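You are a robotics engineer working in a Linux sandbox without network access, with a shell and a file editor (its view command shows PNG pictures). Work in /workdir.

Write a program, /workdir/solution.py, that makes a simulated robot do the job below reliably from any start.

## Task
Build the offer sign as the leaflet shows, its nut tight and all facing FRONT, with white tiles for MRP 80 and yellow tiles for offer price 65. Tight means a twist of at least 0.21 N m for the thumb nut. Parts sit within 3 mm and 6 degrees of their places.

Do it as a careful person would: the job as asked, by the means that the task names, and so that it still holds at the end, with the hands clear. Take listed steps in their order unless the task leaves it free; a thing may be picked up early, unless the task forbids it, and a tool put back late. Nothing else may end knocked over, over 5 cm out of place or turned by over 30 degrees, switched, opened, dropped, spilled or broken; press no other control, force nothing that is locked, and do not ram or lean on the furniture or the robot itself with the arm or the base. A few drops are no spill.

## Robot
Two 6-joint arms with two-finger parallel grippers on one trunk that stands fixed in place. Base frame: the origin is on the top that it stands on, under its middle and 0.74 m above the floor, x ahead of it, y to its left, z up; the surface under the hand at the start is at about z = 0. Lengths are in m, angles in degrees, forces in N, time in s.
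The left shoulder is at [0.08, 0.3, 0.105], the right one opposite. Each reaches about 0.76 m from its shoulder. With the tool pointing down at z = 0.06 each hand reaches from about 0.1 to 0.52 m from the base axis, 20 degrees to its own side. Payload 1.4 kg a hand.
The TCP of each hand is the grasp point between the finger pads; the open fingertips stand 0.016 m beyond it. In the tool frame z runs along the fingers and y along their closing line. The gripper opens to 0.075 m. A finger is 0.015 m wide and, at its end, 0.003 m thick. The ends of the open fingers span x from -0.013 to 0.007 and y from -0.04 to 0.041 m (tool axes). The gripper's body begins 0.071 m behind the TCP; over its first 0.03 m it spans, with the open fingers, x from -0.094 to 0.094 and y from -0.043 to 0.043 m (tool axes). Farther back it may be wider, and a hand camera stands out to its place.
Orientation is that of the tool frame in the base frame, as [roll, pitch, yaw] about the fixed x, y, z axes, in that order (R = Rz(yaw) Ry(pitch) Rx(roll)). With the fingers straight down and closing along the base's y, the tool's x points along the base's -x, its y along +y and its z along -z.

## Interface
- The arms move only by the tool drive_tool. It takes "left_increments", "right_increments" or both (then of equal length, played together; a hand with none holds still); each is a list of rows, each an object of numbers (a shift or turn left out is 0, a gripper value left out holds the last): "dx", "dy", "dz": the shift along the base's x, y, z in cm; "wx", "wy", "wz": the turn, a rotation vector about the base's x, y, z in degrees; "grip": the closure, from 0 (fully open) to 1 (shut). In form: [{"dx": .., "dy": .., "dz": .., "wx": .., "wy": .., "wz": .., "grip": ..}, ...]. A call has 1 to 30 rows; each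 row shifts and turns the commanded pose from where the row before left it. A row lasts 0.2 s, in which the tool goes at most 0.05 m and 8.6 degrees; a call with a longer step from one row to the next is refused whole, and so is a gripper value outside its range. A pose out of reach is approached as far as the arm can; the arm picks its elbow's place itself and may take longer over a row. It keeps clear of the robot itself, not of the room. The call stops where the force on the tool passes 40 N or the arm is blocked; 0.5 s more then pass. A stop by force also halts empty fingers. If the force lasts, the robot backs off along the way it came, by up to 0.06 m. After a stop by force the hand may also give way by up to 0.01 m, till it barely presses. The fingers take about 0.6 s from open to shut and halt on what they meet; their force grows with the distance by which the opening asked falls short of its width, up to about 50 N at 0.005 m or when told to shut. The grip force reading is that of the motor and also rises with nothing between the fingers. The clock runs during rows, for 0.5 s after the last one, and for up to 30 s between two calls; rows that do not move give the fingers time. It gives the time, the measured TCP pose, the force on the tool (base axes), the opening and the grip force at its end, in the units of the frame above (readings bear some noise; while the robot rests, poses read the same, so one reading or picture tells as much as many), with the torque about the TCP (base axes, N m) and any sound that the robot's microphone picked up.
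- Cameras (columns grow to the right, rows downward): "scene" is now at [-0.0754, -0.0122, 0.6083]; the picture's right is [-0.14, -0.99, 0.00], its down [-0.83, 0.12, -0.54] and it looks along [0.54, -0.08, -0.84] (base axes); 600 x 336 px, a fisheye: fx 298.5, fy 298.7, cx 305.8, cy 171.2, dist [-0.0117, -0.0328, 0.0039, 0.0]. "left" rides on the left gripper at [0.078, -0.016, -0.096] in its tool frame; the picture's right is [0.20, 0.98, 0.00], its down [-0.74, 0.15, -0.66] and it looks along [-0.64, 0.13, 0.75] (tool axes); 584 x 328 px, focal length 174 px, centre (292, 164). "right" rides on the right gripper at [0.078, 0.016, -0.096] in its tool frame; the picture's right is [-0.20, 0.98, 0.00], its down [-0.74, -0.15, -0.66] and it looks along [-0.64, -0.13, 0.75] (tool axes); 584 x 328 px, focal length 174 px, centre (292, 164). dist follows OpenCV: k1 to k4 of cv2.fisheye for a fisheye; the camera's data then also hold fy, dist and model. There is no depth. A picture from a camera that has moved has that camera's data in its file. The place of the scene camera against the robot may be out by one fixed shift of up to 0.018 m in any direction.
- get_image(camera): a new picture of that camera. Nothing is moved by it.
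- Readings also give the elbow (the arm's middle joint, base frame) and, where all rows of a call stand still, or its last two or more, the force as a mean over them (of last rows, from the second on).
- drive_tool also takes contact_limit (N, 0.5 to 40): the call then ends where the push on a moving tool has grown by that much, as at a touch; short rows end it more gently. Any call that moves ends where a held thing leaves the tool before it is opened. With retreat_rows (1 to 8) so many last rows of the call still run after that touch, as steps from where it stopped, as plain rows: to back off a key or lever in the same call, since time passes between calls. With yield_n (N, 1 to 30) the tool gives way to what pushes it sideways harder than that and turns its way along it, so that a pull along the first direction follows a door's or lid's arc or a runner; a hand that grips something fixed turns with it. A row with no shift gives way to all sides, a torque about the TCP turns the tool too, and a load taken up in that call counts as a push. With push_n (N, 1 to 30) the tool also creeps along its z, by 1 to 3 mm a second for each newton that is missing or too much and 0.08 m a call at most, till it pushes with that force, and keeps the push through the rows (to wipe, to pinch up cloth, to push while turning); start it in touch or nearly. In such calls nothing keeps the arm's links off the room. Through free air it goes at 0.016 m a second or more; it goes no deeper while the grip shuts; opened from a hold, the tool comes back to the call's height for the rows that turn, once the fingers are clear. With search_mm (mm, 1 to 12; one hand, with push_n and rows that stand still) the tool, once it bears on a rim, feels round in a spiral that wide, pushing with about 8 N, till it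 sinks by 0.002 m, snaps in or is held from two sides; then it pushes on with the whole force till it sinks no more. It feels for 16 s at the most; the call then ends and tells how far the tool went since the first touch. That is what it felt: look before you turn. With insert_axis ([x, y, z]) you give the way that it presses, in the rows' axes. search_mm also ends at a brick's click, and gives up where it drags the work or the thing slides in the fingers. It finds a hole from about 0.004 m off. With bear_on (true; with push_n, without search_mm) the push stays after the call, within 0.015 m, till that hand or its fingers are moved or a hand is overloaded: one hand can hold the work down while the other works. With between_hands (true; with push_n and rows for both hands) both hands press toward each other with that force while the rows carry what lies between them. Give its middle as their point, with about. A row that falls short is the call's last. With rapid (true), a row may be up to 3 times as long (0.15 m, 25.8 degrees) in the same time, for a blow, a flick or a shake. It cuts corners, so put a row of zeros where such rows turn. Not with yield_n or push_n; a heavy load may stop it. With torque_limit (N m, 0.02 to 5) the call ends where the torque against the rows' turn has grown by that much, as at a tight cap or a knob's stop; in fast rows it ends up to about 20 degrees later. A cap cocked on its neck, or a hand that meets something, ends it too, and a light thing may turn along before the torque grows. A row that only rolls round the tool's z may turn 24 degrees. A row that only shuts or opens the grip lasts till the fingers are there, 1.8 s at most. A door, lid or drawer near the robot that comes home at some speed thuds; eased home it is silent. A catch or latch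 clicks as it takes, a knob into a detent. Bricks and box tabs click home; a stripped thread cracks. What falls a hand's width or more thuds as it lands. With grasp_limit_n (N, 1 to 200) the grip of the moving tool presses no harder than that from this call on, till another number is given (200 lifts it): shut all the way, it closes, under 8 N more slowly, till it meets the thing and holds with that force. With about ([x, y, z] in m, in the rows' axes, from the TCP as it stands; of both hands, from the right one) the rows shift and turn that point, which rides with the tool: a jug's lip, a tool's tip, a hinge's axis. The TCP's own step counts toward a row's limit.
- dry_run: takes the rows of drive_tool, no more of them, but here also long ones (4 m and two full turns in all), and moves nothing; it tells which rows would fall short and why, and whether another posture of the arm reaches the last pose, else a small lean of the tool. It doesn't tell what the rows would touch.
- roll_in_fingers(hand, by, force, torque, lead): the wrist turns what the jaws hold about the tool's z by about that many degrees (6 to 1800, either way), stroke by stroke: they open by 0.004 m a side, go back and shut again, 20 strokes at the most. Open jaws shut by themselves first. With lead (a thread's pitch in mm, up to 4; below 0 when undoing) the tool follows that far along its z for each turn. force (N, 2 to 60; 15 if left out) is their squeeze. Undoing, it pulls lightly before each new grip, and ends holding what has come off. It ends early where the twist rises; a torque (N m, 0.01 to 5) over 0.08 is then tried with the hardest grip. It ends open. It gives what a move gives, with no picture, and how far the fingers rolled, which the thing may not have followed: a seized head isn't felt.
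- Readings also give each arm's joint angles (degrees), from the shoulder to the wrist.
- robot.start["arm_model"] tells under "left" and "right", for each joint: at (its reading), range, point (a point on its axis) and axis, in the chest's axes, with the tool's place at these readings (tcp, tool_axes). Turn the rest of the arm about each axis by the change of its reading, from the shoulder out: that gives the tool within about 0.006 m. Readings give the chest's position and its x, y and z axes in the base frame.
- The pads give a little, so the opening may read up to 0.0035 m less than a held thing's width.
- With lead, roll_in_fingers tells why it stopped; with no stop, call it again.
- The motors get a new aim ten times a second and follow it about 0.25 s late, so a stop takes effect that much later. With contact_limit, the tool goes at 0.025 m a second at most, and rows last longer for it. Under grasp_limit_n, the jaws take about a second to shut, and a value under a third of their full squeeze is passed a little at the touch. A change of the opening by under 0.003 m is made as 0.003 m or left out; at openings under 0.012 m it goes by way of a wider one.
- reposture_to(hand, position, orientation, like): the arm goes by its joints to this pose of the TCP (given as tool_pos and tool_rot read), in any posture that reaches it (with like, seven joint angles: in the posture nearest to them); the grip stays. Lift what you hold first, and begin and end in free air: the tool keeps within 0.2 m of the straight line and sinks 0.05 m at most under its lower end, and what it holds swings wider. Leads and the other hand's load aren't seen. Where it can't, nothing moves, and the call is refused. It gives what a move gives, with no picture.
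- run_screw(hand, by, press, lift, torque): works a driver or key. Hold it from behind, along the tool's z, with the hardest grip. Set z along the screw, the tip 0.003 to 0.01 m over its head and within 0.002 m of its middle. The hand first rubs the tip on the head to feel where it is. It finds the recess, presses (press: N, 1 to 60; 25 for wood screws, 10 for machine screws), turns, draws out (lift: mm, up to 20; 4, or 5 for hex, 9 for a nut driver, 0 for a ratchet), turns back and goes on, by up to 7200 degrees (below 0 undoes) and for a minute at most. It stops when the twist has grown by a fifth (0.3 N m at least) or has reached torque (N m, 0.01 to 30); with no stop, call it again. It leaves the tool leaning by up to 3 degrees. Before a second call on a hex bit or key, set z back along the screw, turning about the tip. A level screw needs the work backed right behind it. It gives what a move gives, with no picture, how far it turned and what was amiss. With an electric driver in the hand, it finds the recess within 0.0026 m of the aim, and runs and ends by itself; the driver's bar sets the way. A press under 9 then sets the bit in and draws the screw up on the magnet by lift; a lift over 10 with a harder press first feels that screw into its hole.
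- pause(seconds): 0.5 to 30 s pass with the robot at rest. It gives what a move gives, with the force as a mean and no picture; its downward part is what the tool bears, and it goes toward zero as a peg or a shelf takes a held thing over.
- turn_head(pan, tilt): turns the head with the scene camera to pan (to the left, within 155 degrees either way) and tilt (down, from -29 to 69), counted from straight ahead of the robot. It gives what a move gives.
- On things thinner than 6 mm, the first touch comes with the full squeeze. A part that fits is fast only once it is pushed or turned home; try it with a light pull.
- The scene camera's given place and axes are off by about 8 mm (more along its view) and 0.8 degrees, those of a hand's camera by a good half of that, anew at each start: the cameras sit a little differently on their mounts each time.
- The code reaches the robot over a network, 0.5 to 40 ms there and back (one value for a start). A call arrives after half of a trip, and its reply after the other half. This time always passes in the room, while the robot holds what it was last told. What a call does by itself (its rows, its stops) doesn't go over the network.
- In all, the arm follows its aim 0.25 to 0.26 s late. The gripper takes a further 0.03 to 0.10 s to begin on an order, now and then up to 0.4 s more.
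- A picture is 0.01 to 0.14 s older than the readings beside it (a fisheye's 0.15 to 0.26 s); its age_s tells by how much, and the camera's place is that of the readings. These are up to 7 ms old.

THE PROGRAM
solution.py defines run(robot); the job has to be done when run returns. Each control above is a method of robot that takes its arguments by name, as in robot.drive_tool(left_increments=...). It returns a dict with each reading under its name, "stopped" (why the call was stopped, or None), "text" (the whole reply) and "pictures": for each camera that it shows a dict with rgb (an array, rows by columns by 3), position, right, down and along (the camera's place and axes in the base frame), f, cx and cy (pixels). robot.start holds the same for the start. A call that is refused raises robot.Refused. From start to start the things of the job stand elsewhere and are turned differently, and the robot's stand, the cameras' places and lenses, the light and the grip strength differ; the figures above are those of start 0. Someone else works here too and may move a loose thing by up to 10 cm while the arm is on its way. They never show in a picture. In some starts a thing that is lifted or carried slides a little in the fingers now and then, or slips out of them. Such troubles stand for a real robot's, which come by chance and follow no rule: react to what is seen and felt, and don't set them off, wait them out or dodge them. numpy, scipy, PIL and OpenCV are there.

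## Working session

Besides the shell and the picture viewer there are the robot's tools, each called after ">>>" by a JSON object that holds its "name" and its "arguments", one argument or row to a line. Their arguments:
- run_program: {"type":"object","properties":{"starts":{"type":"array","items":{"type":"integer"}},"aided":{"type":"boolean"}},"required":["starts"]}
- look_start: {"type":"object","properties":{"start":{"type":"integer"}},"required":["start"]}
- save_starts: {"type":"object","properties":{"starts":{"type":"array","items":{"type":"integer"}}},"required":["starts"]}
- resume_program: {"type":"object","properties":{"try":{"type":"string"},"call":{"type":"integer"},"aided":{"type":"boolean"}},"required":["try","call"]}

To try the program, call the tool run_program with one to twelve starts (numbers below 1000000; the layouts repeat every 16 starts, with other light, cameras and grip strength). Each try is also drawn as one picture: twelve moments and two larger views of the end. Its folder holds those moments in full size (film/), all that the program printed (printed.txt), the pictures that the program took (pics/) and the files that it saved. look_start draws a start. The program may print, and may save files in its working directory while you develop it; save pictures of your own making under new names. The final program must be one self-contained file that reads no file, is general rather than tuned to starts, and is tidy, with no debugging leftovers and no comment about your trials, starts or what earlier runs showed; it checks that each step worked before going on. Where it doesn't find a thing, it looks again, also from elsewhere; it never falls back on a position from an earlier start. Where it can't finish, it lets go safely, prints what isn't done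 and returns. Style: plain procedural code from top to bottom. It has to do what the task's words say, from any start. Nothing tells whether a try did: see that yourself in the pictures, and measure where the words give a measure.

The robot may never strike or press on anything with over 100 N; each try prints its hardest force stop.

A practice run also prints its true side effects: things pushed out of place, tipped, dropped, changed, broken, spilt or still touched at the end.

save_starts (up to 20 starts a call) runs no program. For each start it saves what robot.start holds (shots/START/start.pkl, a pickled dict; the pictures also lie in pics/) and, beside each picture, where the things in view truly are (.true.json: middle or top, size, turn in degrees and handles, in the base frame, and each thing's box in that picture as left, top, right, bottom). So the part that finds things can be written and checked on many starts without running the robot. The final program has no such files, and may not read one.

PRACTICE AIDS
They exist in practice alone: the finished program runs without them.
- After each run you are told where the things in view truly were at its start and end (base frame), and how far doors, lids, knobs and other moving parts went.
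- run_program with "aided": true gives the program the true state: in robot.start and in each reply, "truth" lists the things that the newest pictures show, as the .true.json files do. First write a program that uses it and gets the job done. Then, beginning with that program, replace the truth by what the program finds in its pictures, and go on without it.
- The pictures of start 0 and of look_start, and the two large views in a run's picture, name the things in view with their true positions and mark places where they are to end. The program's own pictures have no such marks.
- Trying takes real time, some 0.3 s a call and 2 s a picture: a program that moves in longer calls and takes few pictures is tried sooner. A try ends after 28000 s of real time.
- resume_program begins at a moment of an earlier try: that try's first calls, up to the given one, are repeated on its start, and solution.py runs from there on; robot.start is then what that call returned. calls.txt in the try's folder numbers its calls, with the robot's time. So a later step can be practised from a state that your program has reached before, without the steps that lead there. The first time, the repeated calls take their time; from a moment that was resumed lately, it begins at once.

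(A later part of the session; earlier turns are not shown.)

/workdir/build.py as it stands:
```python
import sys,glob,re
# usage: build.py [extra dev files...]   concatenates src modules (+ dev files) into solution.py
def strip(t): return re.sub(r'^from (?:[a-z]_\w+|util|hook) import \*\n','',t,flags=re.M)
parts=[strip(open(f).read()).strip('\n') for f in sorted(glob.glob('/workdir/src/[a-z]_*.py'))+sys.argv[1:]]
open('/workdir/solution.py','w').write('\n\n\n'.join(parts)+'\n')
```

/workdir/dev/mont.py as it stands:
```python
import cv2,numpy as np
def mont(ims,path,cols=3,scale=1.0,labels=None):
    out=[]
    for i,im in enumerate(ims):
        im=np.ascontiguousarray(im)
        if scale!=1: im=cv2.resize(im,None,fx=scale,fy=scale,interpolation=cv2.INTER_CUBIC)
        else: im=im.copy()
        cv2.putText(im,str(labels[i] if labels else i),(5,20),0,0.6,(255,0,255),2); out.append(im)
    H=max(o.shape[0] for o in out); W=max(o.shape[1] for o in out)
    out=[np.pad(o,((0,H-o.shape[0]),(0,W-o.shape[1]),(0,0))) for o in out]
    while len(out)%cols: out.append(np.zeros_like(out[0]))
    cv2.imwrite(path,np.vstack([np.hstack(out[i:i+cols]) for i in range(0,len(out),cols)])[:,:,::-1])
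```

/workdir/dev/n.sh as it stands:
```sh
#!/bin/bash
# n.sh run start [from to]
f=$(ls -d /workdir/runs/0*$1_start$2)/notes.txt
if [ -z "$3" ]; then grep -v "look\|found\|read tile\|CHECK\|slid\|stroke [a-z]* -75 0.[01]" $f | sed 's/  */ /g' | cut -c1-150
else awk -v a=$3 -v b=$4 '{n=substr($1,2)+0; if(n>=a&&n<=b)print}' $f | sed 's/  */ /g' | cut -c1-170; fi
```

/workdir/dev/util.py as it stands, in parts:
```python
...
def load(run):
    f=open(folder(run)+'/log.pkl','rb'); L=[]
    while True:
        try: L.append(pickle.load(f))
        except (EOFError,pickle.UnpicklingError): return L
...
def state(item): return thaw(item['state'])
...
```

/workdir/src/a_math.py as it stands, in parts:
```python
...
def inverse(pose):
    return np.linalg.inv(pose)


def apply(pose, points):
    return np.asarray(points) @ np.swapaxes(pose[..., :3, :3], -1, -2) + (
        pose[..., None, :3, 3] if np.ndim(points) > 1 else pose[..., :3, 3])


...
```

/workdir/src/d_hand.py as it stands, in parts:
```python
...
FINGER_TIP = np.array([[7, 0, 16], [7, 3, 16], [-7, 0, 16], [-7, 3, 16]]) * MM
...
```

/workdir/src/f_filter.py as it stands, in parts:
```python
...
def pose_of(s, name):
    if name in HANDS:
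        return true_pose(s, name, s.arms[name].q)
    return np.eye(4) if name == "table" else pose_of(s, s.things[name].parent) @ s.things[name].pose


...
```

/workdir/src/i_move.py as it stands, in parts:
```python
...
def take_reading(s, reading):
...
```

>>> {"name": "resume_program", "arguments": {
  "try": "023_start1",
  "call": 318,
  "aided": true
}}

```text
start 1: the program ran to its end; ended at 626 s after 78 calls; force stops 0; side effects: sign rail is still touched; picture: runs/024_start1/film.png
truly, at the start (base frame, m): sign foot middle [0.305, -0.068, 0.068], turned -108.0 degrees; sign column middle [0.139, 0.004, 0.035], turned -60.0 degrees; price rail middle [0.415, -0.065, 0.017], turned -89.0 degrees; zero tile middle [0.24, -0.24, 0.037], turned -90.0 degrees; eight tile middle [0.24, -0.34, 0.037], turned -90.0 degrees; five tile middle [0.31, -0.24, 0.037], turned -90.0 degrees; six tile middle [0.31, -0.29, 0.037], turned -90.0 degrees; header board middle [0.335, 0.175, 0.071], turned 0.0 degrees; thumb nut middle [0.187, 0.066, 0.008], turned 92.0 degrees; seven tile middle [0.31, -0.34, 0.037], turned -90.0 degrees; rose soap carton middle [0.371, 0.41, 0.043], turned -93.0 degrees; flush block carton middle [0.449, 0.41, 0.035], turned -88.0 degrees; three tile middle [0.24, -0.29, 0.037], turned -90.0 degrees; moth ball carton middle [0.293, 0.41, 0.037], turned -89.0 degrees; rose soap carton middle [0.371, 0.505, 0.043], turned -88.0 degrees; flush block carton middle [0.449, 0.505, 0.035], turned -92.0 degrees
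truly, at the end (base frame, m): sign foot middle [0.244, -0.059, 0.068], turned -114.0 degrees; sign column middle [0.245, -0.06, 0.051], turned -89.0 degrees; price rail middle [0.244, -0.06, 0.103], turned -167.0 degrees; zero tile middle [0.24, -0.24, 0.037], turned -90.0 degrees; eight tile middle [0.24, -0.34, 0.037], turned -90.0 degrees; five tile middle [0.31, -0.24, 0.037], turned -90.0 degrees; six tile middle [0.31, -0.29, 0.037], turned -90.0 degrees; header board middle [0.335, 0.175, 0.071], turned 0.0 degrees; thumb nut middle [0.244, -0.059, 0.128], turned 35.0 degrees; three tile middle [0.24, -0.29, 0.037], turned -90.0 degrees; rose soap carton middle [0.371, 0.505, 0.043], turned -88.0 degrees; rose soap carton middle [0.371, 0.41, 0.043], turned -93.0 degrees; moth ball carton middle [0.293, 0.505, 0.037], turned -93.0 degrees; moth ball carton middle [0.293, 0.41, 0.037], turned -89.0 degrees; flush block carton middle [0.449, 0.505, 0.035], turned -92.0 degrees; air freshener carton middle [0.215, 0.505, 0.039], turned -89.0 degrees
 0.051], -88.0), ('rail', [0.245, -0.061, 0.103], -164.0)]
326 0 -70 -0.04 [('lumn', [0.245, -0.061, 0.051], -88.0), ('rail', [0.245, -0.061, 0.103], -166.0)]
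327 0 -51 0.1 [('lumn', [0.245, -0.061, 0.051], -88.0), ('rail', [0.245, -0.061, 0.103], -166.0)]
327 4 -31 0.09 [('lumn', [0.245, -0.061, 0.051], -88.0), ('rail', [0.245, -0.061, 0.103], -166.0)]
327 8 -25 0.09 [('lumn', [0.245, -0.061, 0.051], -88.0), ('rail', [0.245, -0.061, 0.103], -166.0), (' nut', [0.244, -0.06, 0.128], 96.0)]
328 0 -7 0.17 [('lumn', [0.245, -0.061, 0.051], -88.0), ('rail', [0.245, -0.061, 0.103], -166.0), (' nut', [0.244, -0.06, 0.128], 75.0)]
328 4 12 0.33 [('lumn', [0.245, -0.061, 0.051], -88.0), ('rail', [0.245, -0.061, 0.103], -166.0), (' nut', [0.244, -0.06, 0.128], 53.0)]
328 8 17 0.41 [('lumn', [0.245, -0.061, 0.051], -88.0), ('rail', [0.245, -0.061, 0.103], -166.0), (' nut', [0.244, -0.06, 0.128], 48.0)]
329 0 17 0.06 [('lumn', [0.245, -0.061, 0.051], -88.0), ('rail', [0.245, -0.061, 0.103], -166.0), (' nut', [0.244, -0.06, 0.128], 48.0)]
330 0 17 0.04 [('lumn', [0.245, -0.061, 0.051], -88.0), ('rail', [0.245, -0.061, 0.103], -166.0), (' nut', [0.244, -0.06, 0.128], 48.0)]
331 0 0 -0.04 [('lumn', [0.245, -0.061, 0.051], -88.0), ('rail', [0.245, -0.061, 0.103], -166.0), (' nut', [0.244, -0.06, 0.128], 48.0)]
331 4 -21 -0.1 [('lumn', [0.245, -0.061, 0.051], -88.0), ('rail', [0.245, -0.061, 0.103], -166.0), (' nut', [0.244, -0.06, 0.128], 48.0)]
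331 8 -37 -0.1 [('lumn', [0.245, -0.061, 0.051], -88.0), ('rail', [0.245, -0.061, 0.103], -166.0)]
331 12 -37 -0.09 [('lumn', [0.245, -0.061, 0.051], -88.0), ('rail', [0.245, -0.061, 0.103], -166.0)]
332 0 -37 -0.04 [('lumn', [0.245, -0.061, 0.051], -88.0), ('rail', [0.244, -0.061, 0.103], -166.0)]
333 0 -36 0.33 [('lumn', [0.245, -0.061, 0.051], -88.0), ('rail', [0.244, -0.061, 0.103], -166.0)]
334 0 -33 0.47 [('lumn', [0.245, -0.061, 0.051], -88.0), ('rail', [0.245, -0.061, 0.103], -166.0)]
335 0 -28 0.25 [('lumn', [0.245, -0.06, 0.051], -89.0), ('rail', [0.244, -0.06, 0.103], -167.0), (' nut', [0.244, -0.059, 0.128], 39.0)]
336 0 -25 0.27 [('lumn', [0.245, -0.06, 0.051], -89.0), ('rail', [0.244, -0.06, 0.103], -167.0), (' nut', [0.244, -0.059, 0.128], 35.0)]
337 0 -25 -0.2 [('lumn', [0.245, -0.06, 0.051], -89.0), ('rail', [0.244, -0.06, 0.103], -167.0), (' nut', [0.244, -0.059, 0.128], 35.0)]
338 0 -26 -0.1 [('lumn', [0.245, -0.06, 0.051], -89.0), ('rail', [0.244, -0.06, 0.103], -167.0), (' nut', [0.244, -0.059, 0.128], 35.0)]
```

```bash
cd /workdir && cat runs/024_start1/printed.txt | sed "s/('lumn', \[[^]]*\],/col/; s/[][(),']//g" | head -24
```

```text
319 0 -69 -0.02 col -83.0 rail 0.245 -0.06 0.103 -113.0
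320 0 -51 0.09 col -83.0 rail 0.245 -0.06 0.103 -113.0
320 4 -31 0.1 col -83.0 rail 0.245 -0.06 0.103 -120.0
320 8 -25 0.11 col -83.0 rail 0.245 -0.06 0.103 -120.0  nut 0.244 -0.06 0.129 -113.0
321 0 -6 0.04 col -83.0 rail 0.245 -0.06 0.103 -120.0  nut 0.244 -0.06 0.129 -135.0
321 4 13 0.04 col -83.0 rail 0.245 -0.06 0.103 -120.0  nut 0.244 -0.06 0.128 -157.0
321 8 19 0.11 col -83.0 rail 0.245 -0.06 0.103 -120.0  nut 0.244 -0.06 0.128 -164.0
322 0 37 0.13 col -83.0 rail 0.245 -0.06 0.103 -136.0  nut 0.244 -0.06 0.128 175.0
322 4 58 0.11 col -84.0 rail 0.245 -0.061 0.103 -158.0  nut 0.244 -0.06 0.128 152.0
322 8 63 0.13 col -88.0 rail 0.245 -0.061 0.103 -164.0  nut 0.244 -0.06 0.128 147.0
323 0 63 -0.03 col -88.0 rail 0.245 -0.061 0.103 -164.0  nut 0.244 -0.06 0.128 147.0
324 0 63 -0.05 col -88.0 rail 0.245 -0.06 0.103 -164.0  nut 0.244 -0.06 0.128 147.0
325 0 45 -0.02 col -88.0 rail 0.245 -0.061 0.103 -164.0  nut 0.244 -0.06 0.128 147.0
325 4 24 -0.04 col -88.0 rail 0.245 -0.061 0.103 -164.0  nut 0.244 -0.06 0.128 147.0
325 8 4 -0.06 col -88.0 rail 0.245 -0.061 0.103 -164.0  nut 0.244 -0.06 0.128 147.0
325 12 -16 -0.05 col -88.0 rail 0.245 -0.061 0.103 -164.0  nut 0.244 -0.06 0.128 147.0
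325 16 -36 -0.08 col -88.0 rail 0.245 -0.061 0.103 -164.0
325 20 -57 -0.06 col -88.0 rail 0.245 -0.061 0.103 -164.0
325 24 -70 -0.08 col -88.0 rail 0.245 -0.061 0.103 -164.0
326 0 -70 -0.04 col -88.0 rail 0.245 -0.061 0.103 -166.0
327 0 -51 0.1 col -88.0 rail 0.245 -0.061 0.103 -166.0
327 4 -31 0.09 col -88.0 rail 0.245 -0.061 0.103 -166.0
327 8 -25 0.09 col -88.0 rail 0.245 -0.061 0.103 -166.0  nut 0.244 -0.06 0.128 96.0
328 0 -7 0.17 col -88.0 rail 0.245 -0.061 0.103 -166.0  nut 0.244 -0.06 0.128 75.0
```

```bash
cd /workdir/dev && cat > t2.py <<'E'
from util import *
for run,a,b,h in (('23/1',226,337,'right'),('23/2',302,414,'right'),('23/13',147,256,'left'),('23/0',233,341,'right'),('23/12',199,307,'right')):
    print(run); L=load(run); s=state([it for it in L if it['n']<a and it['state']][-1]); s2=state([it for it in L if it['n']>b+6 and it['state']][0]); out=[]
    for it in L:
        if a<=it['n']<=b and it['name']!='get_image':
            r=it['reply']; o=[]
            for t in (s,s2):
                take_reading(t,r); T=inverse(pose_of(t,'foot'))@pose_of(t,h); w=r[h+'_width']/2
                tips=apply(T,np.vstack([FINGER_TIP+[0,w,0],(FINGER_TIP+[0,w,0])*[1,-1,1]])); o.append(tips[:,2].min()*1e3-120)
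            out.append(f"{it['n']}:{o[0]:.1f}/{o[1]:.1f}")
    print(' '.join(out[:8]),'...',' '.join(out[-26:]))
E
python t2.py
```

```text
23/1
226:13.1/12.8 227:13.3/12.9 228:13.2/12.8 229:12.6/12.3 230:12.9/12.6 231:12.5/12.2 232:12.3/12.0 233:12.2/12.0 ... 312:2.5/2.2 313:2.1/1.7 314:2.4/2.1 315:1.8/1.5 316:1.4/1.1 317:1.3/1.1 318:2.2/1.7 319:1.4/1.0 320:1.0/0.7 321:1.2/0.9 322:0.9/0.6 323:0.2/-0.1 324:0.4/0.1 325:1.7/1.3 326:1.1/0.7 327:0.9/0.5 328:1.2/0.9 329:0.7/0.4 330:0.6/0.4 331:0.9/0.5 332:1.0/0.7 333:1.0/0.7 334:1.4/1.0 335:0.6/0.3 336:1.3/1.0 337:0.8/0.5
23/2
302:13.1/13.4 303:11.5/11.8 304:11.8/12.0 305:11.5/11.6 306:11.1/11.2 307:11.0/11.2 308:11.1/11.2 309:11.1/11.2 ... 389:5.4/5.6 390:5.2/5.3 391:4.9/5.1 392:5.1/5.3 393:5.1/5.3 394:4.5/4.7 395:4.5/4.7 396:4.3/4.5 397:3.7/3.9 398:3.8/3.9 399:4.0/4.1 400:3.9/4.1 401:4.7/4.9 402:4.4/4.6 403:4.0/4.2 404:3.6/3.7 405:3.7/3.9 406:3.7/3.8 407:3.4/3.6 408:2.8/3.0 409:3.2/3.4 410:3.3/3.5 411:3.4/3.6 412:3.3/3.5 413:3.3/3.5 414:3.1/3.3
23/13
147:12.7/12.9 148:12.6/12.6 149:12.4/12.4 150:11.9/12.0 151:12.3/12.4 152:12.2/12.3 153:12.0/12.1 154:12.0/12.0 ... 231:3.2/3.2 232:4.5/4.5 233:4.4/4.4 234:3.7/3.7 235:3.9/4.0 236:3.7/3.7 237:3.4/3.5 238:1.9/2.0 239:3.9/4.0 240:3.4/3.4 241:2.9/2.9 242:3.2/3.3 243:2.8/2.8 244:2.5/2.5 245:1.3/1.3 246:4.3/4.3 247:4.2/4.2 248:3.6/3.6 249:3.6/3.6 250:3.4/3.4 251:2.3/2.3 252:2.8/2.7 253:2.8/2.8 254:2.5/2.5 255:2.7/2.8 256:2.8/2.8
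23/0
233:12.4/12.2 234:12.0/11.7 235:12.3/11.9 236:12.2/11.6 237:12.2/11.5 238:11.8/11.0 239:11.9/11.2 240:11.9/11.1 ... 316:6.8/6.1 317:6.8/6.1 318:6.5/6.2 319:6.7/6.2 320:6.6/6.0 321:6.8/6.1 322:6.1/5.4 323:6.1/5.4 324:6.1/5.4 325:6.1/5.7 326:6.4/6.0 327:6.1/5.5 328:6.3/5.6 329:5.8/5.1 330:5.8/5.2 331:5.8/5.2 332:6.6/6.1 333:6.5/6.1 334:6.2/5.6 335:6.5/5.8 336:6.5/5.8 337:6.4/5.7 338:5.8/5.2 339:5.8/5.3 340:5.9/5.3 341:6.1/5.6
23/12
199:12.0/12.1 200:11.8/11.6 201:11.8/11.7 202:11.7/11.5 203:11.6/11.3 204:11.3/11.1 205:11.3/11.1 206:11.3/11.0 ... 282:5.7/5.6 283:5.6/5.6 284:5.8/5.4 285:5.9/5.5 286:5.5/5.2 287:5.5/5.2 288:5.3/5.2 289:5.3/5.2 290:5.5/5.3 291:5.6/5.2 292:5.2/4.8 293:4.6/4.3 294:4.7/4.4 295:4.5/4.5 296:4.3/4.2 297:4.5/4.4 298:5.4/5.0 299:5.4/5.0 300:5.3/5.0 301:5.1/4.8 302:5.1/4.9 303:5.0/4.6 304:5.3/5.0 305:4.5/4.1 306:4.4/4.1 307:4.6/4.3
```

```bash
cd /workdir && for k in 13 12 2 3; do echo == $k; grep -B3 "SETBACK" runs/023_start$k/notes.txt | sed 's/  */ /g' | cut -c1-150 | head -40; done; dev/n.sh 23 3 | head -50
```

```text
== 13
#115 108s look left foot:0.99 rail:0.97 rack:0.94 stan:1.00 nut:0.68 t3:0.61 t4:0.66 t5:0.85
#117 113s look right foot:0.97 rail:1.00 stan:0.96 head:0.84 colu:0.88
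#118 114s look right foot:0.97 rail:1.00 stan:0.90 head:0.82 colu:0.78
#118 114s SETBACK the nut can't be made out in the fingers
--
#383 451s lifted left F=[-8.9 11.1 -4.9] T=[-0.08, -0.04, -0.03] w=11.0
#385 454s look left rail:0.85 rack:0.92 t1:0.88 t3:0.58 t4:0.50 t5:0.83
#386 454s look left rail:0.81 rack:0.94 t1:0.88 t3:0.40! t4:0.54 t5:0.83
#386 454s SETBACK the tile 3 can't be made out in the fingers
== 12
#489 621s look left stan:0.90 head:0.97
#491 622s look left stan:1.00 head:0.17!
#492 623s look left stan:1.00 head:0.24!
#492 623s SETBACK the header doesn't show where it was
== 2
#110 100s look right foot:0.98 rail:0.97 rack:0.82 stan:0.93 head:0.40! nut:1.00 colu:0.89 t0:0.92 t3:0.96 t4:1.00
#110 100s foot foot err [17.9 -1. 0. -0.1] [ 0.3 -0. -0. -0. -0. -11.6]
#112 102s look scene foot:0.99 rail:1.00 rack:0.96 stan:0.98 nut:1.00 colu:1.00
#112 102s SETBACK the foot stays short of its place
--
#269 255s look right foot:1.00 rail:0.80 rack:0.76 nut:0.74
#271 259s look left foot:0.95 rail:0.99 rack:0.88 stan:0.75 head:0.56 nut:0.35! colu:0.85 t2:0.56 t3:0.71
#272 260s look left foot:0.96 rail:1.00 rack:0.78 stan:0.83 head:0.57 nut:0.42! colu:0.89 t2:0.51 t3:0.76
#272 260s SETBACK the nut can't be made out in the fingers
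== 3
#106 141s look right foot:0.93 rail:1.00 stan:0.94 head:0.94
#106 141s foot foot err [ 8.6 -1.3 0. 0. ] [ -2. 5.6 0. 0. -0. -13. ]
#108 143s look scene foot:0.99 rail:1.00 rack:0.97 stan:0.93 nut:1.00 colu:1.00
#108 143s SETBACK the foot stays short of its place
--
#275 338s PICK nut right 0.29 [ 0. 0. 19.5 0. 7. 0. ]
#277 340s look right foot:0.83 rail:1.00 rack:1.00 stan:0.70 head:0.71 t3:0.71
#278 341s look right foot:0.83 rail:1.00 rack:1.00 stan:0.75 head:0.75 t3:0.67
#278 341s SETBACK the nut doesn't show where it was
--
#286 352s PICK nut right 0.294 [ 0. 0. 19.5 0. 7. 0. ]
#289 356s look right foot:0.82 rail:1.00 rack:1.00 stan:0.63 head:0.71 t3:0.71
#290 357s look right foot:0.86 rail:1.00 rack:0.96 stan:0.65 head:0.71 t3:0.72
#290 357s SETBACK the nut doesn't show where it was
--
#295 364s PICK nut right 0.296 [ 0. 0. 19.5 0. 7. 0. ]
#298 368s look right foot:0.79 rail:1.00 rack:1.00 stan:0.77 head:0.78 t3:0.59
#299 369s look right foot:0.79 rail:0.98 rack:1.00 stan:0.62 head:0.80 t3:0.59
#299 369s SETBACK the nut doesn't show where it was
--
#307 380s PICK nut right 0.297 [ 0. 0. 19.5 0. 7. 0. ]
#309 382s look right foot:0.78 rail:0.98 rack:1.00 stan:0.40! head:0.70 t3:0.71
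#310 382s look right foot:0.88 rail:1.00 rack:1.00 stan:0.53 head:0.71 t3:0.72
#310 382s SETBACK the nut doesn't show where it was
#313 385s look scene foot:1.00 rail:0.90 rack:0.94 stan:0.90
#315 389s look left foot:0.92 rail:0.83 rack:0.95 stan:1.00 head:0.99 t0:0.87 t1:0.95 t2:0.93 t3:1.00 t4:0.76 t5:0.91
#315 389s found nut 0.9 err [ 397.4 -408.8 -0. -0. ]
#315 398s SETBACK there is no spot to set the nut aside
#22 26s rail front 1 0.882 0
#23 32s site 515 [191.3 -86.9 0. 0. 0. -74.7] 0.846 4.32 []
#23 36s SLIDE right [ 0. 0. 82. 0. 0. 180.] [191.3 -86.9 0. 0. -0. -74.7]
#44 53s foot foot err [ 7.8 0.8 0. 85.6] [ 6.5 -7.5 -0. -0. -0. 0.3]
#46 56s moved foot [ 2.3 -0.3 0.6 -0. 0.2 -86.2]
#46 60s site 683 [143. -84.9 0. -0. -0. -90.8] 0.786 3.1 []
#46 70s SLIDE right [ 0. 0. 82. -0. -0. -165.] [143. -84.9 0. 0. 0. -90.8]
#66 89s foot foot err [ 9. -4.7 0. 48.9] [-1.1 -0.9 -0. -0. -0. 0.7]
#68 92s moved foot [ -3.3 -0.6 0.5 -0. 0.2 -49.2]
#68 94s site 423 [ 112.2 -70.9 0. -0. -0. -107.2] 0.691 3.93 []
#68 96s site 101 [137. -74.3 0. 0. 0. -86.1] 0.746 2.87 []
#68 97s SLIDE right [ 0. 0. 82. 0. 0. 180.] [137. -74.3 0. 0. 0. -86.1]
#86 111s foot foot err [ 9.4 -1.1 0. 50.3] [ 0.1 4.4 -0. -0. -0. 1.4]
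#88 114s moved foot [ -0.1 -0.6 0.5 -0. 0.3 -49.9]
#88 118s site 840 [ 126.8 -53.7 0. -0. -0. -105. ] 0.667 3.72 []
#88 126s SLIDE right [ 0. 0. 82. -0. -0. -165.] [ 126.8 -53.7 0. 0. 0. -105. ]
#106 141s foot foot err [ 8.6 -1.3 0. 0. ] [ -2. 5.6 0. 0. -0. -13. ]
#108 143s SETBACK the foot stays short of its place
#110 146s site 0 [ 132.7 -53.2 0. 0. 0. -118.1] 0.0605 3.24 []
#110 152s PICK column left 1 [ 0. 0. 45. -4.1 20.7 22.2]
#118 159s lifted left F=[-0.1 0.6 -4.6] T=[-0.02, -0.09, 0.01] w=23.4
#135 177s lined column [ 0.2 -0.2 -0.9 1.7 -0.2 -4.9] err [ 9.1 -2. 0.1 0. ]
#147 185s lined column [ 0.1 0. -0.6 1.9 -0.2 -5.1] err [ 9.3 -2. 0.5 0. ]
#159 193s lined column [-0. 0.1 -0.5 2.1 -0.4 -5.6] err [ 9.4 -1.9 0.6 0. ]
#169 200s lined column [-0.1 0.2 -0.3 -0.5 0.8 -0.2] err [ 7.5 -0.8 -0.2 0. ]
#170 202s dip left [ 0.1 0.6 -5.4 -1.2 1.3 -0.2] F=[-2.7 3.3 -2. ] T=[0.05, 0.0, -0.01] w=23.4
#172 204s lower left -14.4 [ -0.2 1.2 -15.6 -0.5 0.4 0.1] [0. 0. 0.] F=[ 3.1 -6.3 2.9] T=[0.13, -0.06, 0.01] w=23.4
#173 205s lower left -24.6 [ 0.3 0.3 -26.4 -0.5 0.2 0. ] [0. 0. 0.] F=[ 4. -6.1 2.1] T=[0.11, -0.02, 0.04] w=23.4
#174 206s lower left -51.4 [ 0.2 0.4 -51.3 -0.2 0.1 0. ] [0. 0. 0.] F=[ 3.2 -5.1 1.7] T=[0.08, 0.07, 0.08] w=23.4
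#175 208s lower left -76.3 [ 0.7 0.1 -75. -0.2 0. 0. ] [0. 0. 0.] F=[0.7 0.2 2.5] T=[0.03, 0.06, -0.02] w=23.4
#176 209s lower left -100 [ 0.6 0.6 -97.4 -0.1 -0. 0.2] [0. 0. 0.] F=[0.1 0.1 2.2] T=[0.05, 0.03, -0.01] w=23.4
#177 210s lower left -122 [ 0.1 0.2 -119.7 -0.2 0.1 -0. ] [0. 0. 0.] F=[0.5 0.1 3.7] T=[0.15, -0.09, 0.08] w=23.4
#182 214s placed column [ 0.1 -0. -0.1 0. 0.1 -0. ] err [ 8.4 -1. -0.1 0. ]
#185 218s PICK rail right 1 [ 0. 0. 22.5 11. -0. 179.7]
#193 225s lifted right F=[-0.3 -0.3 -5.4] T=[0.02, -0.05, 0.02] w=28.0
#204 248s lined rail [-0.6 -0.1 -1. 0.2 -0.4 0.6] err [ 8.5 -1. 0. -0.5]
#213 257s lined rail [-0.5 0.2 0.6 0.3 0.1 0.5] err [ 8.8 -1.2 -0.4 0.4]
#216 259s lined rail [ 0.1 -0.2 0. 0.3 -0.1 -0.1] err [ 8.2 -1.5 0. -0.2]
#217 261s dip right [-0.6 -0.4 -5.5 0.5 -1.4 -0.2] F=[-0.7 -2.6 -1.4] T=[-0.01, -0.01, 0.01] w=28.0
#219 264s lower right -14.3 [ -0.4 -0.7 -15.3 0.1 -0.6 0.1] [0. 0. 0.] F=[0.7 6.3 2.4] T=[-0.13, 0.0, -0.06] w=28.0
#220 266s lower right -24.3 [ -0.6 -0.9 -16.3 -0.2 0.7 0.2] [0. 0. 0.] F=[0.1 5.5 7.7] T=[-0.12, -0.08, -0.06] w=28.0
#221 267s lower right -22.3 [ -0.8 -0.6 -16.5 -0.4 0.7 0.1] [1.06 1.69 0. ] F=[-0.1 3.9 9.8] T=[-0.11, -0.03, -0.04] w=28.0
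#222 268s lower right -22.5 [ -0.6 -0.9 -16.6 -0.3 0.6 0.1] [-2.41 -0.66 0. ] F=[-1. -3.6 5.8] T=[0.09, 0.02, -0.02] w=28.0
#223 270s lower right -22.6 [ -0.4 -1.2 -16.7 -0.1 0.7 0.2] [ 2.67 -1.37 0. ] F=[ 1.2 -1.8 9.9] T=[0.06, 0.02, 0.05] w=28.0
#224 271s lower right -22.7 [ -0.8 -0.1 -16.6 -0.4 0.7 0.2] [-1.22 3.28 0. ] F=[-2.6 0.3 7.5] T=[-0.09, -0.02, -0.09] w=28.0
#225 273s lower right -22.6 [ -0.4 -1. -16.7 -0.3 0.7 -0.1] [-1.5 -3.71 0. ] F=[ 0.8 -3.6 6.1] T=[0.05, 0.01, 0.05] w=28.0
#226 274s lower right -22.7 [ -0.7 -0.2 -16.1 -0.4 1.6 -0.1] [4.06 1.93 0. ] F=[0.8 5.7 7.1] T=[-0.07, 0.01, -0.07] w=28.0
#226 274s NOT IN rail [-16.08]
#233 283s lined rail [-0.5 0.3 0.8 -0.1 -0.1 0.1] err [ 8.8 -1.2 -0.1 0.1]
#237 287s lined rail [-0.4 -0. 0.7 -0.2 -0. -0.4] err [ 8.5 -1.1 -0.2 -0.4]
```

```bash
cd /workdir && grep -h "SLIDE\|foot foot\|slid" runs/023_start3/notes.txt | sed 's/  */ /g' | cut -c1-190 | head -24; for k in 0 12 2 1; do echo == $k;  grep -h "SLIDE\|foot foot\|moved" runs/023_start$k/notes.txt | sed 's/  */ /g' | cut -c1-190; done; grep -h "slid" runs/023_start0/notes.txt | sed 's/  */ /g' | cut -c1-190
```

```text
#23 36s SLIDE right [ 0. 0. 82. 0. 0. 180.] [191.3 -86.9 0. 0. -0. -74.7]
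#32 43s slid right F=[ -4.5 -7.8 -13. ] T=[0.18, 0.08, -0.17] w=7.7 1 [ 36.2 -30.3 0.7 -0.5 -0.9 -72. ] [ 270.5 305.8 -294.7 -39.9 9.4 -5.2]
#33 44s slid right F=[ -3.7 -10. -12.2] T=[0.17, 0.12, -0.16] w=7.7 3 [ 36.2 -31.2 1.7 -1. -3. -53.9] [ 376.4 407.3 -581.9 -151.5 -3.7 -10.7]
#34 46s slid right F=[ -4. -9.8 -12.7] T=[0.01, -0.01, -0.11] w=7.7 5 [ 29.6 -26.5 1.1 -1.5 -3.1 -36.2] [ 333.5 447. -970.9 -269.2 -15.8 -30.3]
#35 47s slid right F=[ -7.5 -9.6 -12. ] T=[-0.08, -0.38, -0.21] w=7.7 7 [ 8.2 -12.9 1.6 -0.6 -0.2 -18.9] [ 15.3 700.4 -993.3 -302.9 2.9 -90.9]
#36 48s slid right F=[ -6.5 -12.1 -10.3] T=[0.22, -0.08, -0.14] w=7.7 -1 [ 6.2 -9.3 2.7 -1.4 -1. -0.5] [-126. 873.7 -880.8 -388.9 19.1 -116.9]
#37 49s slid right F=[-5.8 -9.3 -9.2] T=[-0.08, -0.09, -0.18] w=7.7 -1 [ 5.6 -8.2 2.6 -1.4 -1. -0. ] [-213.7 1010.3 -726.6 -469.8 33.2 -123.8]
#38 50s slid right F=[-7.6 -9.5 -8. ] T=[0.0, -0.08, -0.09] w=7.7 -1 [ 5.1 -7.1 2.2 -1.3 -0.9 0.3] [-248.6 1102.1 -570.4 -542.6 45.7 -115.5]
#39 50s slid right F=[ -7.9 -12.9 -6.3] T=[0.29, -0.09, -0.09] w=7.7 -1 [ 4.8 -6.8 2. -1.3 -0.9 0.3] [-257.1 1107.7 -355.8 -613.8 58.3 -109.6]
#44 53s foot foot err [ 7.8 0.8 0. 85.6] [ 6.5 -7.5 -0. -0. -0. 0.3]
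#46 70s SLIDE right [ 0. 0. 82. -0. -0. -165.] [143. -84.9 0. 0. 0. -90.8]
#55 79s slid right F=[ 2.2 -5.4 -9.3] T=[0.17, 0.34, -0.17] w=7.7 1 [ 13.1 42.6 0.6 0.5 0.1 -60.4] [567.4 83.7 29.2 -2.1 -23.2 2.9]
#56 80s slid right F=[ 8.8 0.6 -6.2] T=[0.17, 0.41, -0.17] w=7.7 3 [ 10.6 43.5 4.2 3.2 0.9 -39.8] [1235. 548.3 321.4 10. -150.5 41.1]
#57 82s slid right F=[10.6 5. -2.9] T=[-0.02, 0.36, -0.15] w=7.7 5 [ -8.6 34.7 6.1 4. 2.9 -20.1] [1491.7 949.6 1095.6 93.8 -289.2 50.9]
#58 83s slid right F=[12.5 7.4 -0.1] T=[-0.06, 0.51, -0.2] w=7.7 -1 [-16.5 10.1 3.7 1.9 2.8 0.1] [1548.7 1002.6 1885.5 176.8 -331.6 62.9]
#59 84s slid right F=[13.1 8.1 0.6] T=[0.0, 0.51, -0.18] w=7.7 -1 [-14.7 9.7 3.7 1.9 2.6 0.6] [1542.3 1232.5 2473.6 254.4 -377.8 91.4]
#60 85s slid right F=[11.2 7. -2.1] T=[0.15, 0.43, -0.15] w=7.7 -1 [-11. 9.1 3.3 1.8 2.1 0.6] [1545.5 1633.2 2795.8 317.8 -429.9 116.3]
#61 85s slid right F=[10.8 4.9 0. ] T=[-0.04, 0.4, -0.08] w=7.7 -1 [ 0.9 -1. 0.8 0. 0.1 0.7] [1284. 1982.1 2606.1 313.3 -430.8 133. ]
#66 89s foot foot err [ 9. -4.7 0. 48.9] [-1.1 -0.9 -0. -0. -0. 0.7]
#68 97s SLIDE right [ 0. 0. 82. 0. 0. 180.] [137. -74.3 0. 0. 0. -86.1]
#78 105s slid right F=[ -1.4 -7.4 -12.6] T=[0.13, 0.05, -0.15] w=7.7 1 [ 7.2 3.7 1. -0. 0.1 -45.4] [ 232.6 366.8 -220.9 -5.3 -0. -25.9]
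#79 106s slid right F=[ 0.2 -6. -11.8] T=[0.09, 0.2, -0.17] w=7.7 3 [ 7.9 3.3 1.9 0.4 -0.8 -26.8] [302.7 398. -49.8 -44.9 -25.1 -26.9]
#80 107s slid right F=[ 1.3 -8.2 -10. ] T=[0.07, 0.24, -0.17] w=7.7 5 [ 6.9 3.3 2.4 0.7 -1. -9.2] [379.7 494.7 105.8 -88.8 -66.3 -34. ]
#81 108s slid right F=[ 5.7 3.7 -5.1] T=[-0.23, 0.46, -0.06] w=7.7 -1 [ 1.4 4. 2.2 0.7 -0.4 0.9] [ 399.4 500.5 422.5 -108.7 -98.9 5.1]
== 0
#23 29s SLIDE right [ 0. 0. 82. 0. 0. 90.] [191.3 -86.9 -0. 0. 0. -74.7]
#44 45s foot foot err [-0.4 3.9 0. -0.3] [12.2 -9.2 0. 0. -0. 5.4]
#46 49s SLIDE right [ 0. 0. 82. 0. 0. 135.] [143. -84.9 0. -0. -0. -90.8]
#65 61s foot foot err [-1.7 2.9 0. 0.1] [12.2 3.5 -0. -0. 0. 1.9]
#67 64s SLIDE right [ 0. 0. 82. 0. 0. 150.] [ 162.1 -101.1 0. 0. 0. -98.3]
#87 75s foot foot err [-1.1 3.2 0. 0.2] [ -5.9 -10.1 -0. 0. -0. 4.5]
== 12
#23 28s SLIDE left [ 0. 0. 82. 0. 0. 135.] [ 135.2 -89. 0. 0. 0. -134.2]
#43 46s foot foot err [ 2.2 2. 0. -0.2] [ -1.5 -4.2 -0. -0. -0. -21. ]
#45 49s SLIDE right [ 0. 0. 82. -0. -0. -150.] [ 125.1 -55.7 0. 0. 0. -115.2]
#65 62s foot foot err [1.9 1.3 0. 0.1] [ -5.2 1.7 0. 0. 0. -15.7]
== 2
#23 29s SLIDE right [ 0. 0. 82. -0. -0. -165.] [ 186.9 -100.7 0. 0. -0. -99.2]
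#46 47s foot foot err [16.8 0.7 0. 77.9] [ 9.6 0.5 -0. -0. 0. 0.1]
#48 50s moved foot [ -0. -0.8 0.6 0.1 0.2 -77.5]
#48 53s SLIDE right [ 0. 0. 82. -0. -0. -165.] [ 169.9 -82.8 0. 0. -0. -121.4]
#70 69s foot foot err [17.7 -0.6 0. 0.8] [ -5.8 -0.3 0. -0. -0. -31.8]
#72 72s SLIDE right [ 0. 0. 82. -0. -0. -165.] [ 123.8 -65.5 0. 0. 0. -124.9]
#90 84s foot foot err [18. -0.2 0. 0.7] [ -0.7 2.2 -0. 0. -0. -23.4]
#92 87s SLIDE right [ 0. 0. 82. -0. -0. -165.] [ 168. -102.7 0. 0. 0. -120.5]
#110 100s foot foot err [17.9 -1. 0. -0.1] [ 0.3 -0. -0. -0. -0. -11.6]
#114 105s SLIDE right [ 0. 0. 82. 0. 0. 165.] [ 172.8 -95.5 0. 0. 0. -104.1]
#132 118s foot foot err [17.9 -0.6 0. 0. ] [ 8.2 -3.1 -0. -0. -0. -27.8]
#134 123s SLIDE right [ 0. 0. 82. 0. 0. 180.] [ 152.1 -83.9 0. -0. 0. -121.3]
#155 136s foot foot err [17.4 -0.5 0. 0.6] [ 3.8 14.2 0. 0. 0. -7.1]
== 1
#28 35s SLIDE right [ 0. 0. 82. 0. 0. 150.] [ 233.9 -62.2 -0. -0. 0. -111.5]
#48 48s foot foot err [ 3.9 -0.3 0. 0.1] [-6.9 12.3 0. 0. 0. -1.4]
#33 36s slid right F=[10.4 3.7 -5.9] T=[0.04, 0.44, 0.18] w=7.6 1 [49.9 72.6 2.6 1. -1.6 49.1] [563.7 101.2 381.3 12.4 -66.4 73.2]
#34 37s slid right F=[ 9.4 -1.3 -4.5] T=[0.3, 0.01, 0.02] w=7.6 3 [40.9 39.7 4.3 -0. -2.9 28.6] [ 950.7 449.5 591.1 -52.2 -180.4 85.2]
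#35 39s slid right F=[10.1 -1.6 -2.4] T=[0.02, 0.29, 0.12] w=7.6 5 [24.5 5.8 3.9 -1.2 -2.6 10.1] [1211. 785.3 684.5 -168.2 -245.3 120.3]
#36 40s slid right F=[ 8.2 -2.7 -1.4] T=[0.21, -0.06, 0.12] w=7.6 -1 [ 10.9 -10.5 3.3 -1.7 -1.7 0.6] [1222. 1080.3 705.2 -277.1 -260.7 146.8]
#37 41s slid right F=[ 8.2 -4.7 0.5] T=[0.12, 0.21, 0.1] w=7.6 -1 [ 10.3 -10.4 3.1 -1.6 -1.6 0.5] [1206.4 1430.5 653.5 -379.3 -274.8 167.6]
#38 41s slid right F=[ 6.8 -6.8 0. ] T=[0.14, 0.08, 0.07] w=7.6 -1 [ 9.9 -10.1 3.2 -1.6 -1.6 0.4] [1177. 1734.4 667. -482.5 -288.7 183.6]
#39 41s slid right F=[ 6.3 -5.5 4.3] T=[0.16, 0.3, 0.12] w=7.6 -1 [ 9.4 -10.1 3.1 -1.6 -1.5 0.3] [1156.4 2034. 671.2 -582.6 -299. 196.1]
#56 55s slid right F=[ 8.1 0.1 -6.2] T=[0.25, 0.34, 0.09] w=7.6 1 [21.2 37.1 2.9 0.9 -1.9 15.1] [567.1 51.6 322.9 -59.5 -75.3 64. ]
#57 56s slid right F=[ 7.9 1. -4.8] T=[0.29, 0.12, 0.06] w=7.6 -1 [12.7 2.4 2.9 0.5 -2. 0.4] [ 764.6 335. 396.6 -145.5 -129. 90. ]
#58 57s slid right F=[ 8. -1.7 -4.6] T=[0.33, 0.16, 0.01] w=7.6 -1 [11.8 2.2 2.9 0.4 -2. 0.2] [ 961.2 538.7 519.6 -228.5 -178.5 108. ]
#59 57s slid right F=[ 9.5 -1.4 -2.1] T=[0.23, 0.2, 0.05] w=7.6 -1 [11.5 1.5 2.7 0.4 -1.9 0.1] [1110.5 820. 565.5 -306.5 -225.1 119.3]
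#60 58s slid right F=[ 8. -3.1 -2.7] T=[0.2, 0.15, -0.01] w=7.6 -1 [11.5 0.9 2.8 0.4 -1.9 -0. ] [1192. 1148.5 580.2 -385.5 -271.4 122.6]
#79 71s slid right F=[ -6.1 -0.8 -10.9] T=[-0.33, -0.14, 0.08] w=7.6 -1 [ -4.4 -10.3 3.3 -1.7 1.2 -0.1] [-292.5 439.8 45.2 -11.6 80.2 -24. ]
#80 71s slid right F=[-8.1 -1.1 -9.9] T=[-0.35, -0.14, 0.04] w=7.6 -1 [-5.4 -9. 3.4 -1.6 1.2 -0.6] [-462. 685.3 269.5 -22.1 156.6 -61. ]
#81 72s slid right F=[-9.9 0. -8.2] T=[-0.23, -0.25, -0.04] w=7.6 -1 [-5.8 -8. 2.9 -1.6 1.1 -0.7] [-503.4 719.3 626.1 -32.3 233.6 -94.7]
#82 72s slid right F=[-8.6 -0.4 -6.9] T=[0.02, -0.16, -0.08] w=7.6 -1 [-5.7 -7.6 2.8 -1.5 1.1 -0.7] [-555.6 783.1 953. -39. 306. -128.9]
```

```bash
cd /workdir && sed -n 24,33p runs/023_start3/calls.txt; cat > dev/x_weigh.py <<'E'
def run(robot):
    def tr():
        r=robot.get_image(camera='scene')
        return [(np.round(t['centre'],4).tolist(),t['yaw']) for t in r['truth'] if t['name'] in('sign foot',)]
    for dz in [.2]*14+[-.2]*8:
        r=robot.drive_tool(right_increments=[{'dz':dz},{},{}])
        print(dz,r['right_tool_pos'],r['right_mean force'],r['right_gripper_force'],tr())
E
python build.py dev/hook.py dev/x_weigh.py
```

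```text
24 53.7 s drive_tool
25 53.7 s get_image
26 57.3 s drive_tool
27 57.3 s get_image
28 58.9 s drive_tool
29 60.0 s drive_tool
30 60.9 s drive_tool
31 62.4 s drive_tool
32 64.1 s drive_tool
33 66.8 s drive_tool
```

>>> {"name": "resume_program", "arguments": {
  "try": "023_start3",
  "call": 30,
  "aided": true
}}

```text
start 3: the program ran to its end; ended at 86 s after 44 calls; force stops 0; side effects: sign foot is still touched; picture: runs/025_start3/film.png
truly, at the start (base frame, m): sign foot middle [0.165, -0.127, 0.068], turned -155.0 degrees; sign column middle [0.211, 0.199, 0.035], turned -171.0 degrees; price rail middle [0.363, -0.17, 0.017], turned -60.0 degrees; zero tile middle [0.19, -0.29, 0.037], turned -90.0 degrees; five tile middle [0.26, -0.29, 0.037], turned -90.0 degrees; six tile middle [0.26, -0.34, 0.037], turned -90.0 degrees; header board middle [0.285, 0.125, 0.071], turned 0.0 degrees; thumb nut middle [0.204, 0.059, 0.008], turned 94.0 degrees; flush block carton middle [0.399, 0.36, 0.035], turned -88.0 degrees; rose soap carton middle [0.321, 0.36, 0.043], turned -93.0 degrees; flush block carton middle [0.399, 0.455, 0.035], turned -92.0 degrees; moth ball carton middle [0.243, 0.36, 0.037], turned -89.0 degrees; seven tile middle [0.26, -0.39, 0.037], turned -90.0 degrees; rose soap carton middle [0.321, 0.455, 0.043], turned -88.0 degrees; leaflet middle [0.569, -0.156, 0.133], turned -89.0 degrees; three tile middle [0.19, -0.34, 0.037], turned -90.0 degrees
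truly, at the end (base frame, m): sign foot middle [0.17, -0.126, 0.069], turned -154.0 degrees; sign column middle [0.211, 0.199, 0.035], turned -171.0 degrees; price rail middle [0.363, -0.17, 0.017], turned -60.0 degrees; zero tile middle [0.19, -0.29, 0.037], turned -90.0 degrees; eight tile middle [0.19, -0.39, 0.037], turned -90.0 degrees; five tile middle [0.26, -0.29, 0.037], turned -90.0 degrees; six tile middle [0.26, -0.34, 0.037], turned -90.0 degrees; header board middle [0.285, 0.125, 0.071], turned 0.0 degrees; thumb nut middle [0.204, 0.059, 0.008], turned 94.0 degrees; three tile middle [0.19, -0.34, 0.037], turned -90.0 degrees; rose soap carton middle [0.321, 0.455, 0.043], turned -88.0 degrees; seven tile middle [0.26, -0.39, 0.037], turned -90.0 degrees; flush block carton middle [0.399, 0.455, 0.035], turned -92.0 degrees; rose soap carton middle [0.321, 0.36, 0.043], turned -93.0 degrees; moth ball carton middle [0.243, 0.455, 0.037], turned -93.0 degrees; flush block carton middle [0.399, 0.36, 0.035], turned -88.0 degrees
0.2 [0.1667, -0.1351, 0.0834] [-2.83, -2.96, -0.93] 57.3 [([0.165, -0.127, 0.068], -155.0)]
0.2 [0.1664, -0.1352, 0.0835] [-2.98, -3.83, -2.41] 56.6 [([0.165, -0.127, 0.068], -155.0)]
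0.2 [0.1663, -0.1356, 0.0838] [-3.37, -3.97, -4.53] 57.0 [([0.165, -0.127, 0.068], -155.0)]
0.2 [0.1661, -0.1356, 0.0839] [-3.34, -5.21, -6.36] 56.8 [([0.165, -0.127, 0.068], -155.0)]
0.2 [0.166, -0.1356, 0.084] [-3.85, -5.37, -7.39] 57.3 [([0.165, -0.127, 0.068], -155.0)]
0.2 [0.166, -0.1357, 0.0841] [-4.49, -5.78, -9.22] 57.0 [([0.165, -0.127, 0.068], -155.0)]
0.2 [0.166, -0.1357, 0.0841] [-4.82, -6.02, -10.59] 56.8 [([0.165, -0.127, 0.068], -155.0)]
0.2 [0.166, -0.1357, 0.0842] [-5.05, -6.52, -12.47] 57.3 [([0.165, -0.127, 0.068], -155.0)]
0.2 [0.1661, -0.1357, 0.0843] [-5.01, -6.6, -14.78] 56.7 [([0.165, -0.127, 0.068], -155.0)]
0.2 [0.1662, -0.1358, 0.0845] [-5.28, -6.66, -15.67] 57.2 [([0.165, -0.127, 0.068], -155.0)]
0.2 [0.1666, -0.1358, 0.0847] [-5.55, -6.35, -17.7] 57.0 [([0.165, -0.127, 0.068], -155.0)]
0.2 [0.1669, -0.1359, 0.0848] [-6.01, -6.66, -18.8] 57.1 [([0.165, -0.127, 0.068], -155.0)]
0.2 [0.1677, -0.136, 0.0849] [-5.89, -5.89, -20.35] 56.4 [([0.166, -0.127, 0.068], -154.0)]
0.2 [0.1703, -0.1356, 0.0862] [-5.05, -6.39, -21.01] 56.9 [([0.169, -0.127, 0.07], -154.0)]
-0.2 [0.1702, -0.1354, 0.0862] [-4.16, -5.7, -19.49] 57.3 [([0.169, -0.127, 0.07], -154.0)]
-0.2 [0.1701, -0.1352, 0.086] [-3.4, -4.49, -17.89] 57.6 [([0.169, -0.127, 0.069], -154.0)]
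-0.2 [0.1701, -0.1352, 0.0859] [-2.74, -3.89, -16.27] 57.1 [([0.169, -0.127, 0.069], -154.0)]
-0.2 [0.1701, -0.1351, 0.0858] [-2.39, -3.13, -15.31] 56.5 [([0.169, -0.126, 0.069], -154.0)]
-0.2 [0.1701, -0.1351, 0.0858] [-1.28, -2.56, -13.19] 57.2 [([0.169, -0.126, 0.069], -154.0)]
-0.2 [0.1702, -0.1353, 0.0856] [-0.7, -1.75, -11.63] 57.4 [([0.169, -0.126, 0.069], -154.0)]
-0.2 [0.1703, -0.1351, 0.0855] [0.06, -0.8, -10.03] 57.1 [([0.169, -0.126, 0.069], -154.0)]
-0.2 [0.1714, -0.1345, 0.0847] [1.05, 0.34, -8.01] 57.3 [([0.17, -0.126, 0.069], -154.0)]
```

```bash
cd /workdir && cat > dev/x_weigh.py <<'E'
def run(robot):
    def tr():
        r=robot.get_image(camera='scene')
        return [(np.round(t['centre'],4).tolist(),t['yaw']) for t in r['truth'] if t['name'] in('sign foot',)]
    for dz in [2.4,.6,.6,.6,.6,.6,-.6,-.6,-.6,-.6,-.6,-.6,-.6,-.6]:
        r=robot.drive_tool(right_increments=[{'dz':dz/3}]*3+[{},{}])
        print(dz,r['right_tool_pos'],r['right_tool_rot'],r['right_mean force'],r['right_ft_torque'],tr())
    print(r['text'])
E
python build.py dev/hook.py dev/x_weigh.py; grep -rl -i "heavy\|overload" runs/*/printed.txt | head
```

```text
(no output)
```

>>> {"name": "resume_program", "arguments": {
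  "try": "023_start3",
  "call": 30,
  "aided": true
}}

```text
start 3: the program ran to its end; ended at 82 s after 28 calls; force stops 0; side effects: sign foot is still touched; picture: runs/026_start3/film.png
truly, at the start (base frame, m): sign foot middle [0.165, -0.127, 0.068], turned -155.0 degrees; sign column middle [0.211, 0.199, 0.035], turned -171.0 degrees; price rail middle [0.363, -0.17, 0.017], turned -60.0 degrees; zero tile middle [0.19, -0.29, 0.037], turned -90.0 degrees; five tile middle [0.26, -0.29, 0.037], turned -90.0 degrees; six tile middle [0.26, -0.34, 0.037], turned -90.0 degrees; header board middle [0.285, 0.125, 0.071], turned 0.0 degrees; thumb nut middle [0.204, 0.059, 0.008], turned 94.0 degrees; flush block carton middle [0.399, 0.36, 0.035], turned -88.0 degrees; rose soap carton middle [0.321, 0.36, 0.043], turned -93.0 degrees; flush block carton middle [0.399, 0.455, 0.035], turned -92.0 degrees; moth ball carton middle [0.243, 0.36, 0.037], turned -89.0 degrees; seven tile middle [0.26, -0.39, 0.037], turned -90.0 degrees; rose soap carton middle [0.321, 0.455, 0.043], turned -88.0 degrees; leaflet middle [0.569, -0.156, 0.133], turned -89.0 degrees; three tile middle [0.19, -0.34, 0.037], turned -90.0 degrees
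truly, at the end (base frame, m): sign foot middle [0.173, -0.123, 0.068], turned -154.0 degrees; sign column middle [0.211, 0.199, 0.035], turned -171.0 degrees; price rail middle [0.363, -0.17, 0.017], turned -60.0 degrees; zero tile middle [0.19, -0.29, 0.037], turned -90.0 degrees; eight tile middle [0.19, -0.39, 0.037], turned -90.0 degrees; five tile middle [0.26, -0.29, 0.037], turned -90.0 degrees; six tile middle [0.26, -0.34, 0.037], turned -90.0 degrees; header board middle [0.285, 0.125, 0.071], turned 0.0 degrees; thumb nut middle [0.204, 0.059, 0.008], turned 94.0 degrees; three tile middle [0.19, -0.34, 0.037], turned -90.0 degrees; rose soap carton middle [0.321, 0.455, 0.043], turned -88.0 degrees; seven tile middle [0.26, -0.39, 0.037], turned -90.0 degrees; flush block carton middle [0.399, 0.455, 0.035], turned -92.0 degrees; rose soap carton middle [0.321, 0.36, 0.043], turned -93.0 degrees; moth ball carton middle [0.243, 0.455, 0.037], turned -93.0 degrees; flush block carton middle [0.399, 0.36, 0.035], turned -88.0 degrees
6.5] [-5.08, -6.71, -21.01] [0.09, 0.11, -0.01] [([0.169, -0.126, 0.072], -155.0)]
0.6 [0.1708, -0.135, 0.093] [-178.1, -3.6, -156.5] [-4.71, -5.68, -20.74] [0.02, 0.07, 0.02] [([0.169, -0.126, 0.077], -154.0)]
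0.6 [0.1714, -0.1341, 0.0994] [-178.1, -3.5, -156.5] [-4.86, -6.19, -21.1] [0.03, 0.08, 0.01] [([0.17, -0.125, 0.083], -154.0)]
0.6 [0.172, -0.1338, 0.1053] [-178.1, -3.6, -156.6] [-4.64, -5.98, -21.44] [0.03, 0.11, -0.02] [([0.17, -0.125, 0.089], -154.0)]
0.6 [0.1718, -0.1337, 0.1112] [-178.0, -3.6, -156.5] [-4.28, -5.58, -21.78] [0.02, 0.1, 0.0] [([0.171, -0.125, 0.095], -154.0)]
-0.6 [0.1722, -0.1337, 0.111] [-178.1, -3.6, -156.6] [-2.3, -2.8, -16.89] [-0.09, 0.18, -0.04] [([0.171, -0.125, 0.095], -154.0)]
-0.6 [0.174, -0.1309, 0.1101] [-178.4, -2.9, -156.5] [0.74, 0.35, -12.79] [-0.12, 0.22, -0.01] [([0.173, -0.122, 0.094], -154.0)]
-0.6 [0.1734, -0.1311, 0.1043] [-178.4, -2.9, -156.5] [0.89, 0.69, -12.59] [-0.11, 0.22, -0.01] [([0.173, -0.122, 0.088], -154.0)]
-0.6 [0.1738, -0.131, 0.0988] [-178.5, -2.8, -156.5] [0.0, 0.05, -12.23] [-0.09, 0.19, -0.06] [([0.173, -0.122, 0.083], -154.0)]
-0.6 [0.1732, -0.132, 0.0927] [-178.5, -2.8, -156.5] [0.29, 0.6, -12.34] [-0.09, 0.22, 0.0] [([0.172, -0.123, 0.077], -154.0)]
-0.6 [0.1734, -0.1324, 0.0867] [-178.5, -2.7, -156.5] [0.31, -0.2, -11.93] [-0.11, 0.24, -0.01] [([0.172, -0.123, 0.071], -154.0)]
-0.6 [0.174, -0.1315, 0.0846] [-178.5, -2.4, -156.4] [1.65, 0.72, -7.98] [-0.06, 0.44, -0.03] [([0.173, -0.122, 0.069], -154.0)]
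-0.6 [0.1745, -0.1316, 0.0841] [-178.5, -2.3, -156.3] [2.99, 1.99, -1.67] [0.28, 0.13, -0.12] [([0.173, -0.123, 0.068], -154.0)]
time_s: 82.3
left_tool_pos: [0.3397, 0.4612, 0.3119]
left_tool_rot: [-179.7, 46.1, -149.7]
left_wrist_force: [1.6, 0.9, 0.2]
left_mean force: [1.26, 0.69, 1.03]
left_ft_torque: [-0.07, 0.08, -0.04]
left_width: 0.0749
left_gripper_force: 0.1
left_joint angles: [-30.0, -10.0, 0.0, 78.6, 65.3, 89.9, 0.2]
left_elbow: [0.038, 0.287, 0.365]
right_tool_pos: [0.1745, -0.1316, 0.0841]
right_tool_rot: [-178.5, -2.3, -156.3]
right_wrist_force: [2.9, 2.4, -1.9]
right_mean force: [2.99, 1.99, -1.67]
right_ft_torque: [0.28, 0.13, -0.12]
right_width: 0.0077
right_gripper_force: 57.0
right_joint angles: [50.5, -3.1, 0.0, 117.5, 68.4, 90.3, 26.8]
right_elbow: [0.0629, -0.296, 0.3691]
right joints allow a turn about the tool's z of: [90.0, -160.0]
chest position: [0.0, -0.0, 0.105]
chest axes: [[1.0, 0.0, 0.0], [0.0, 1.0, 0.0], [0.0, 0.0, 1.0]]
head pan, tilt: [-0.1, 60.1]
```

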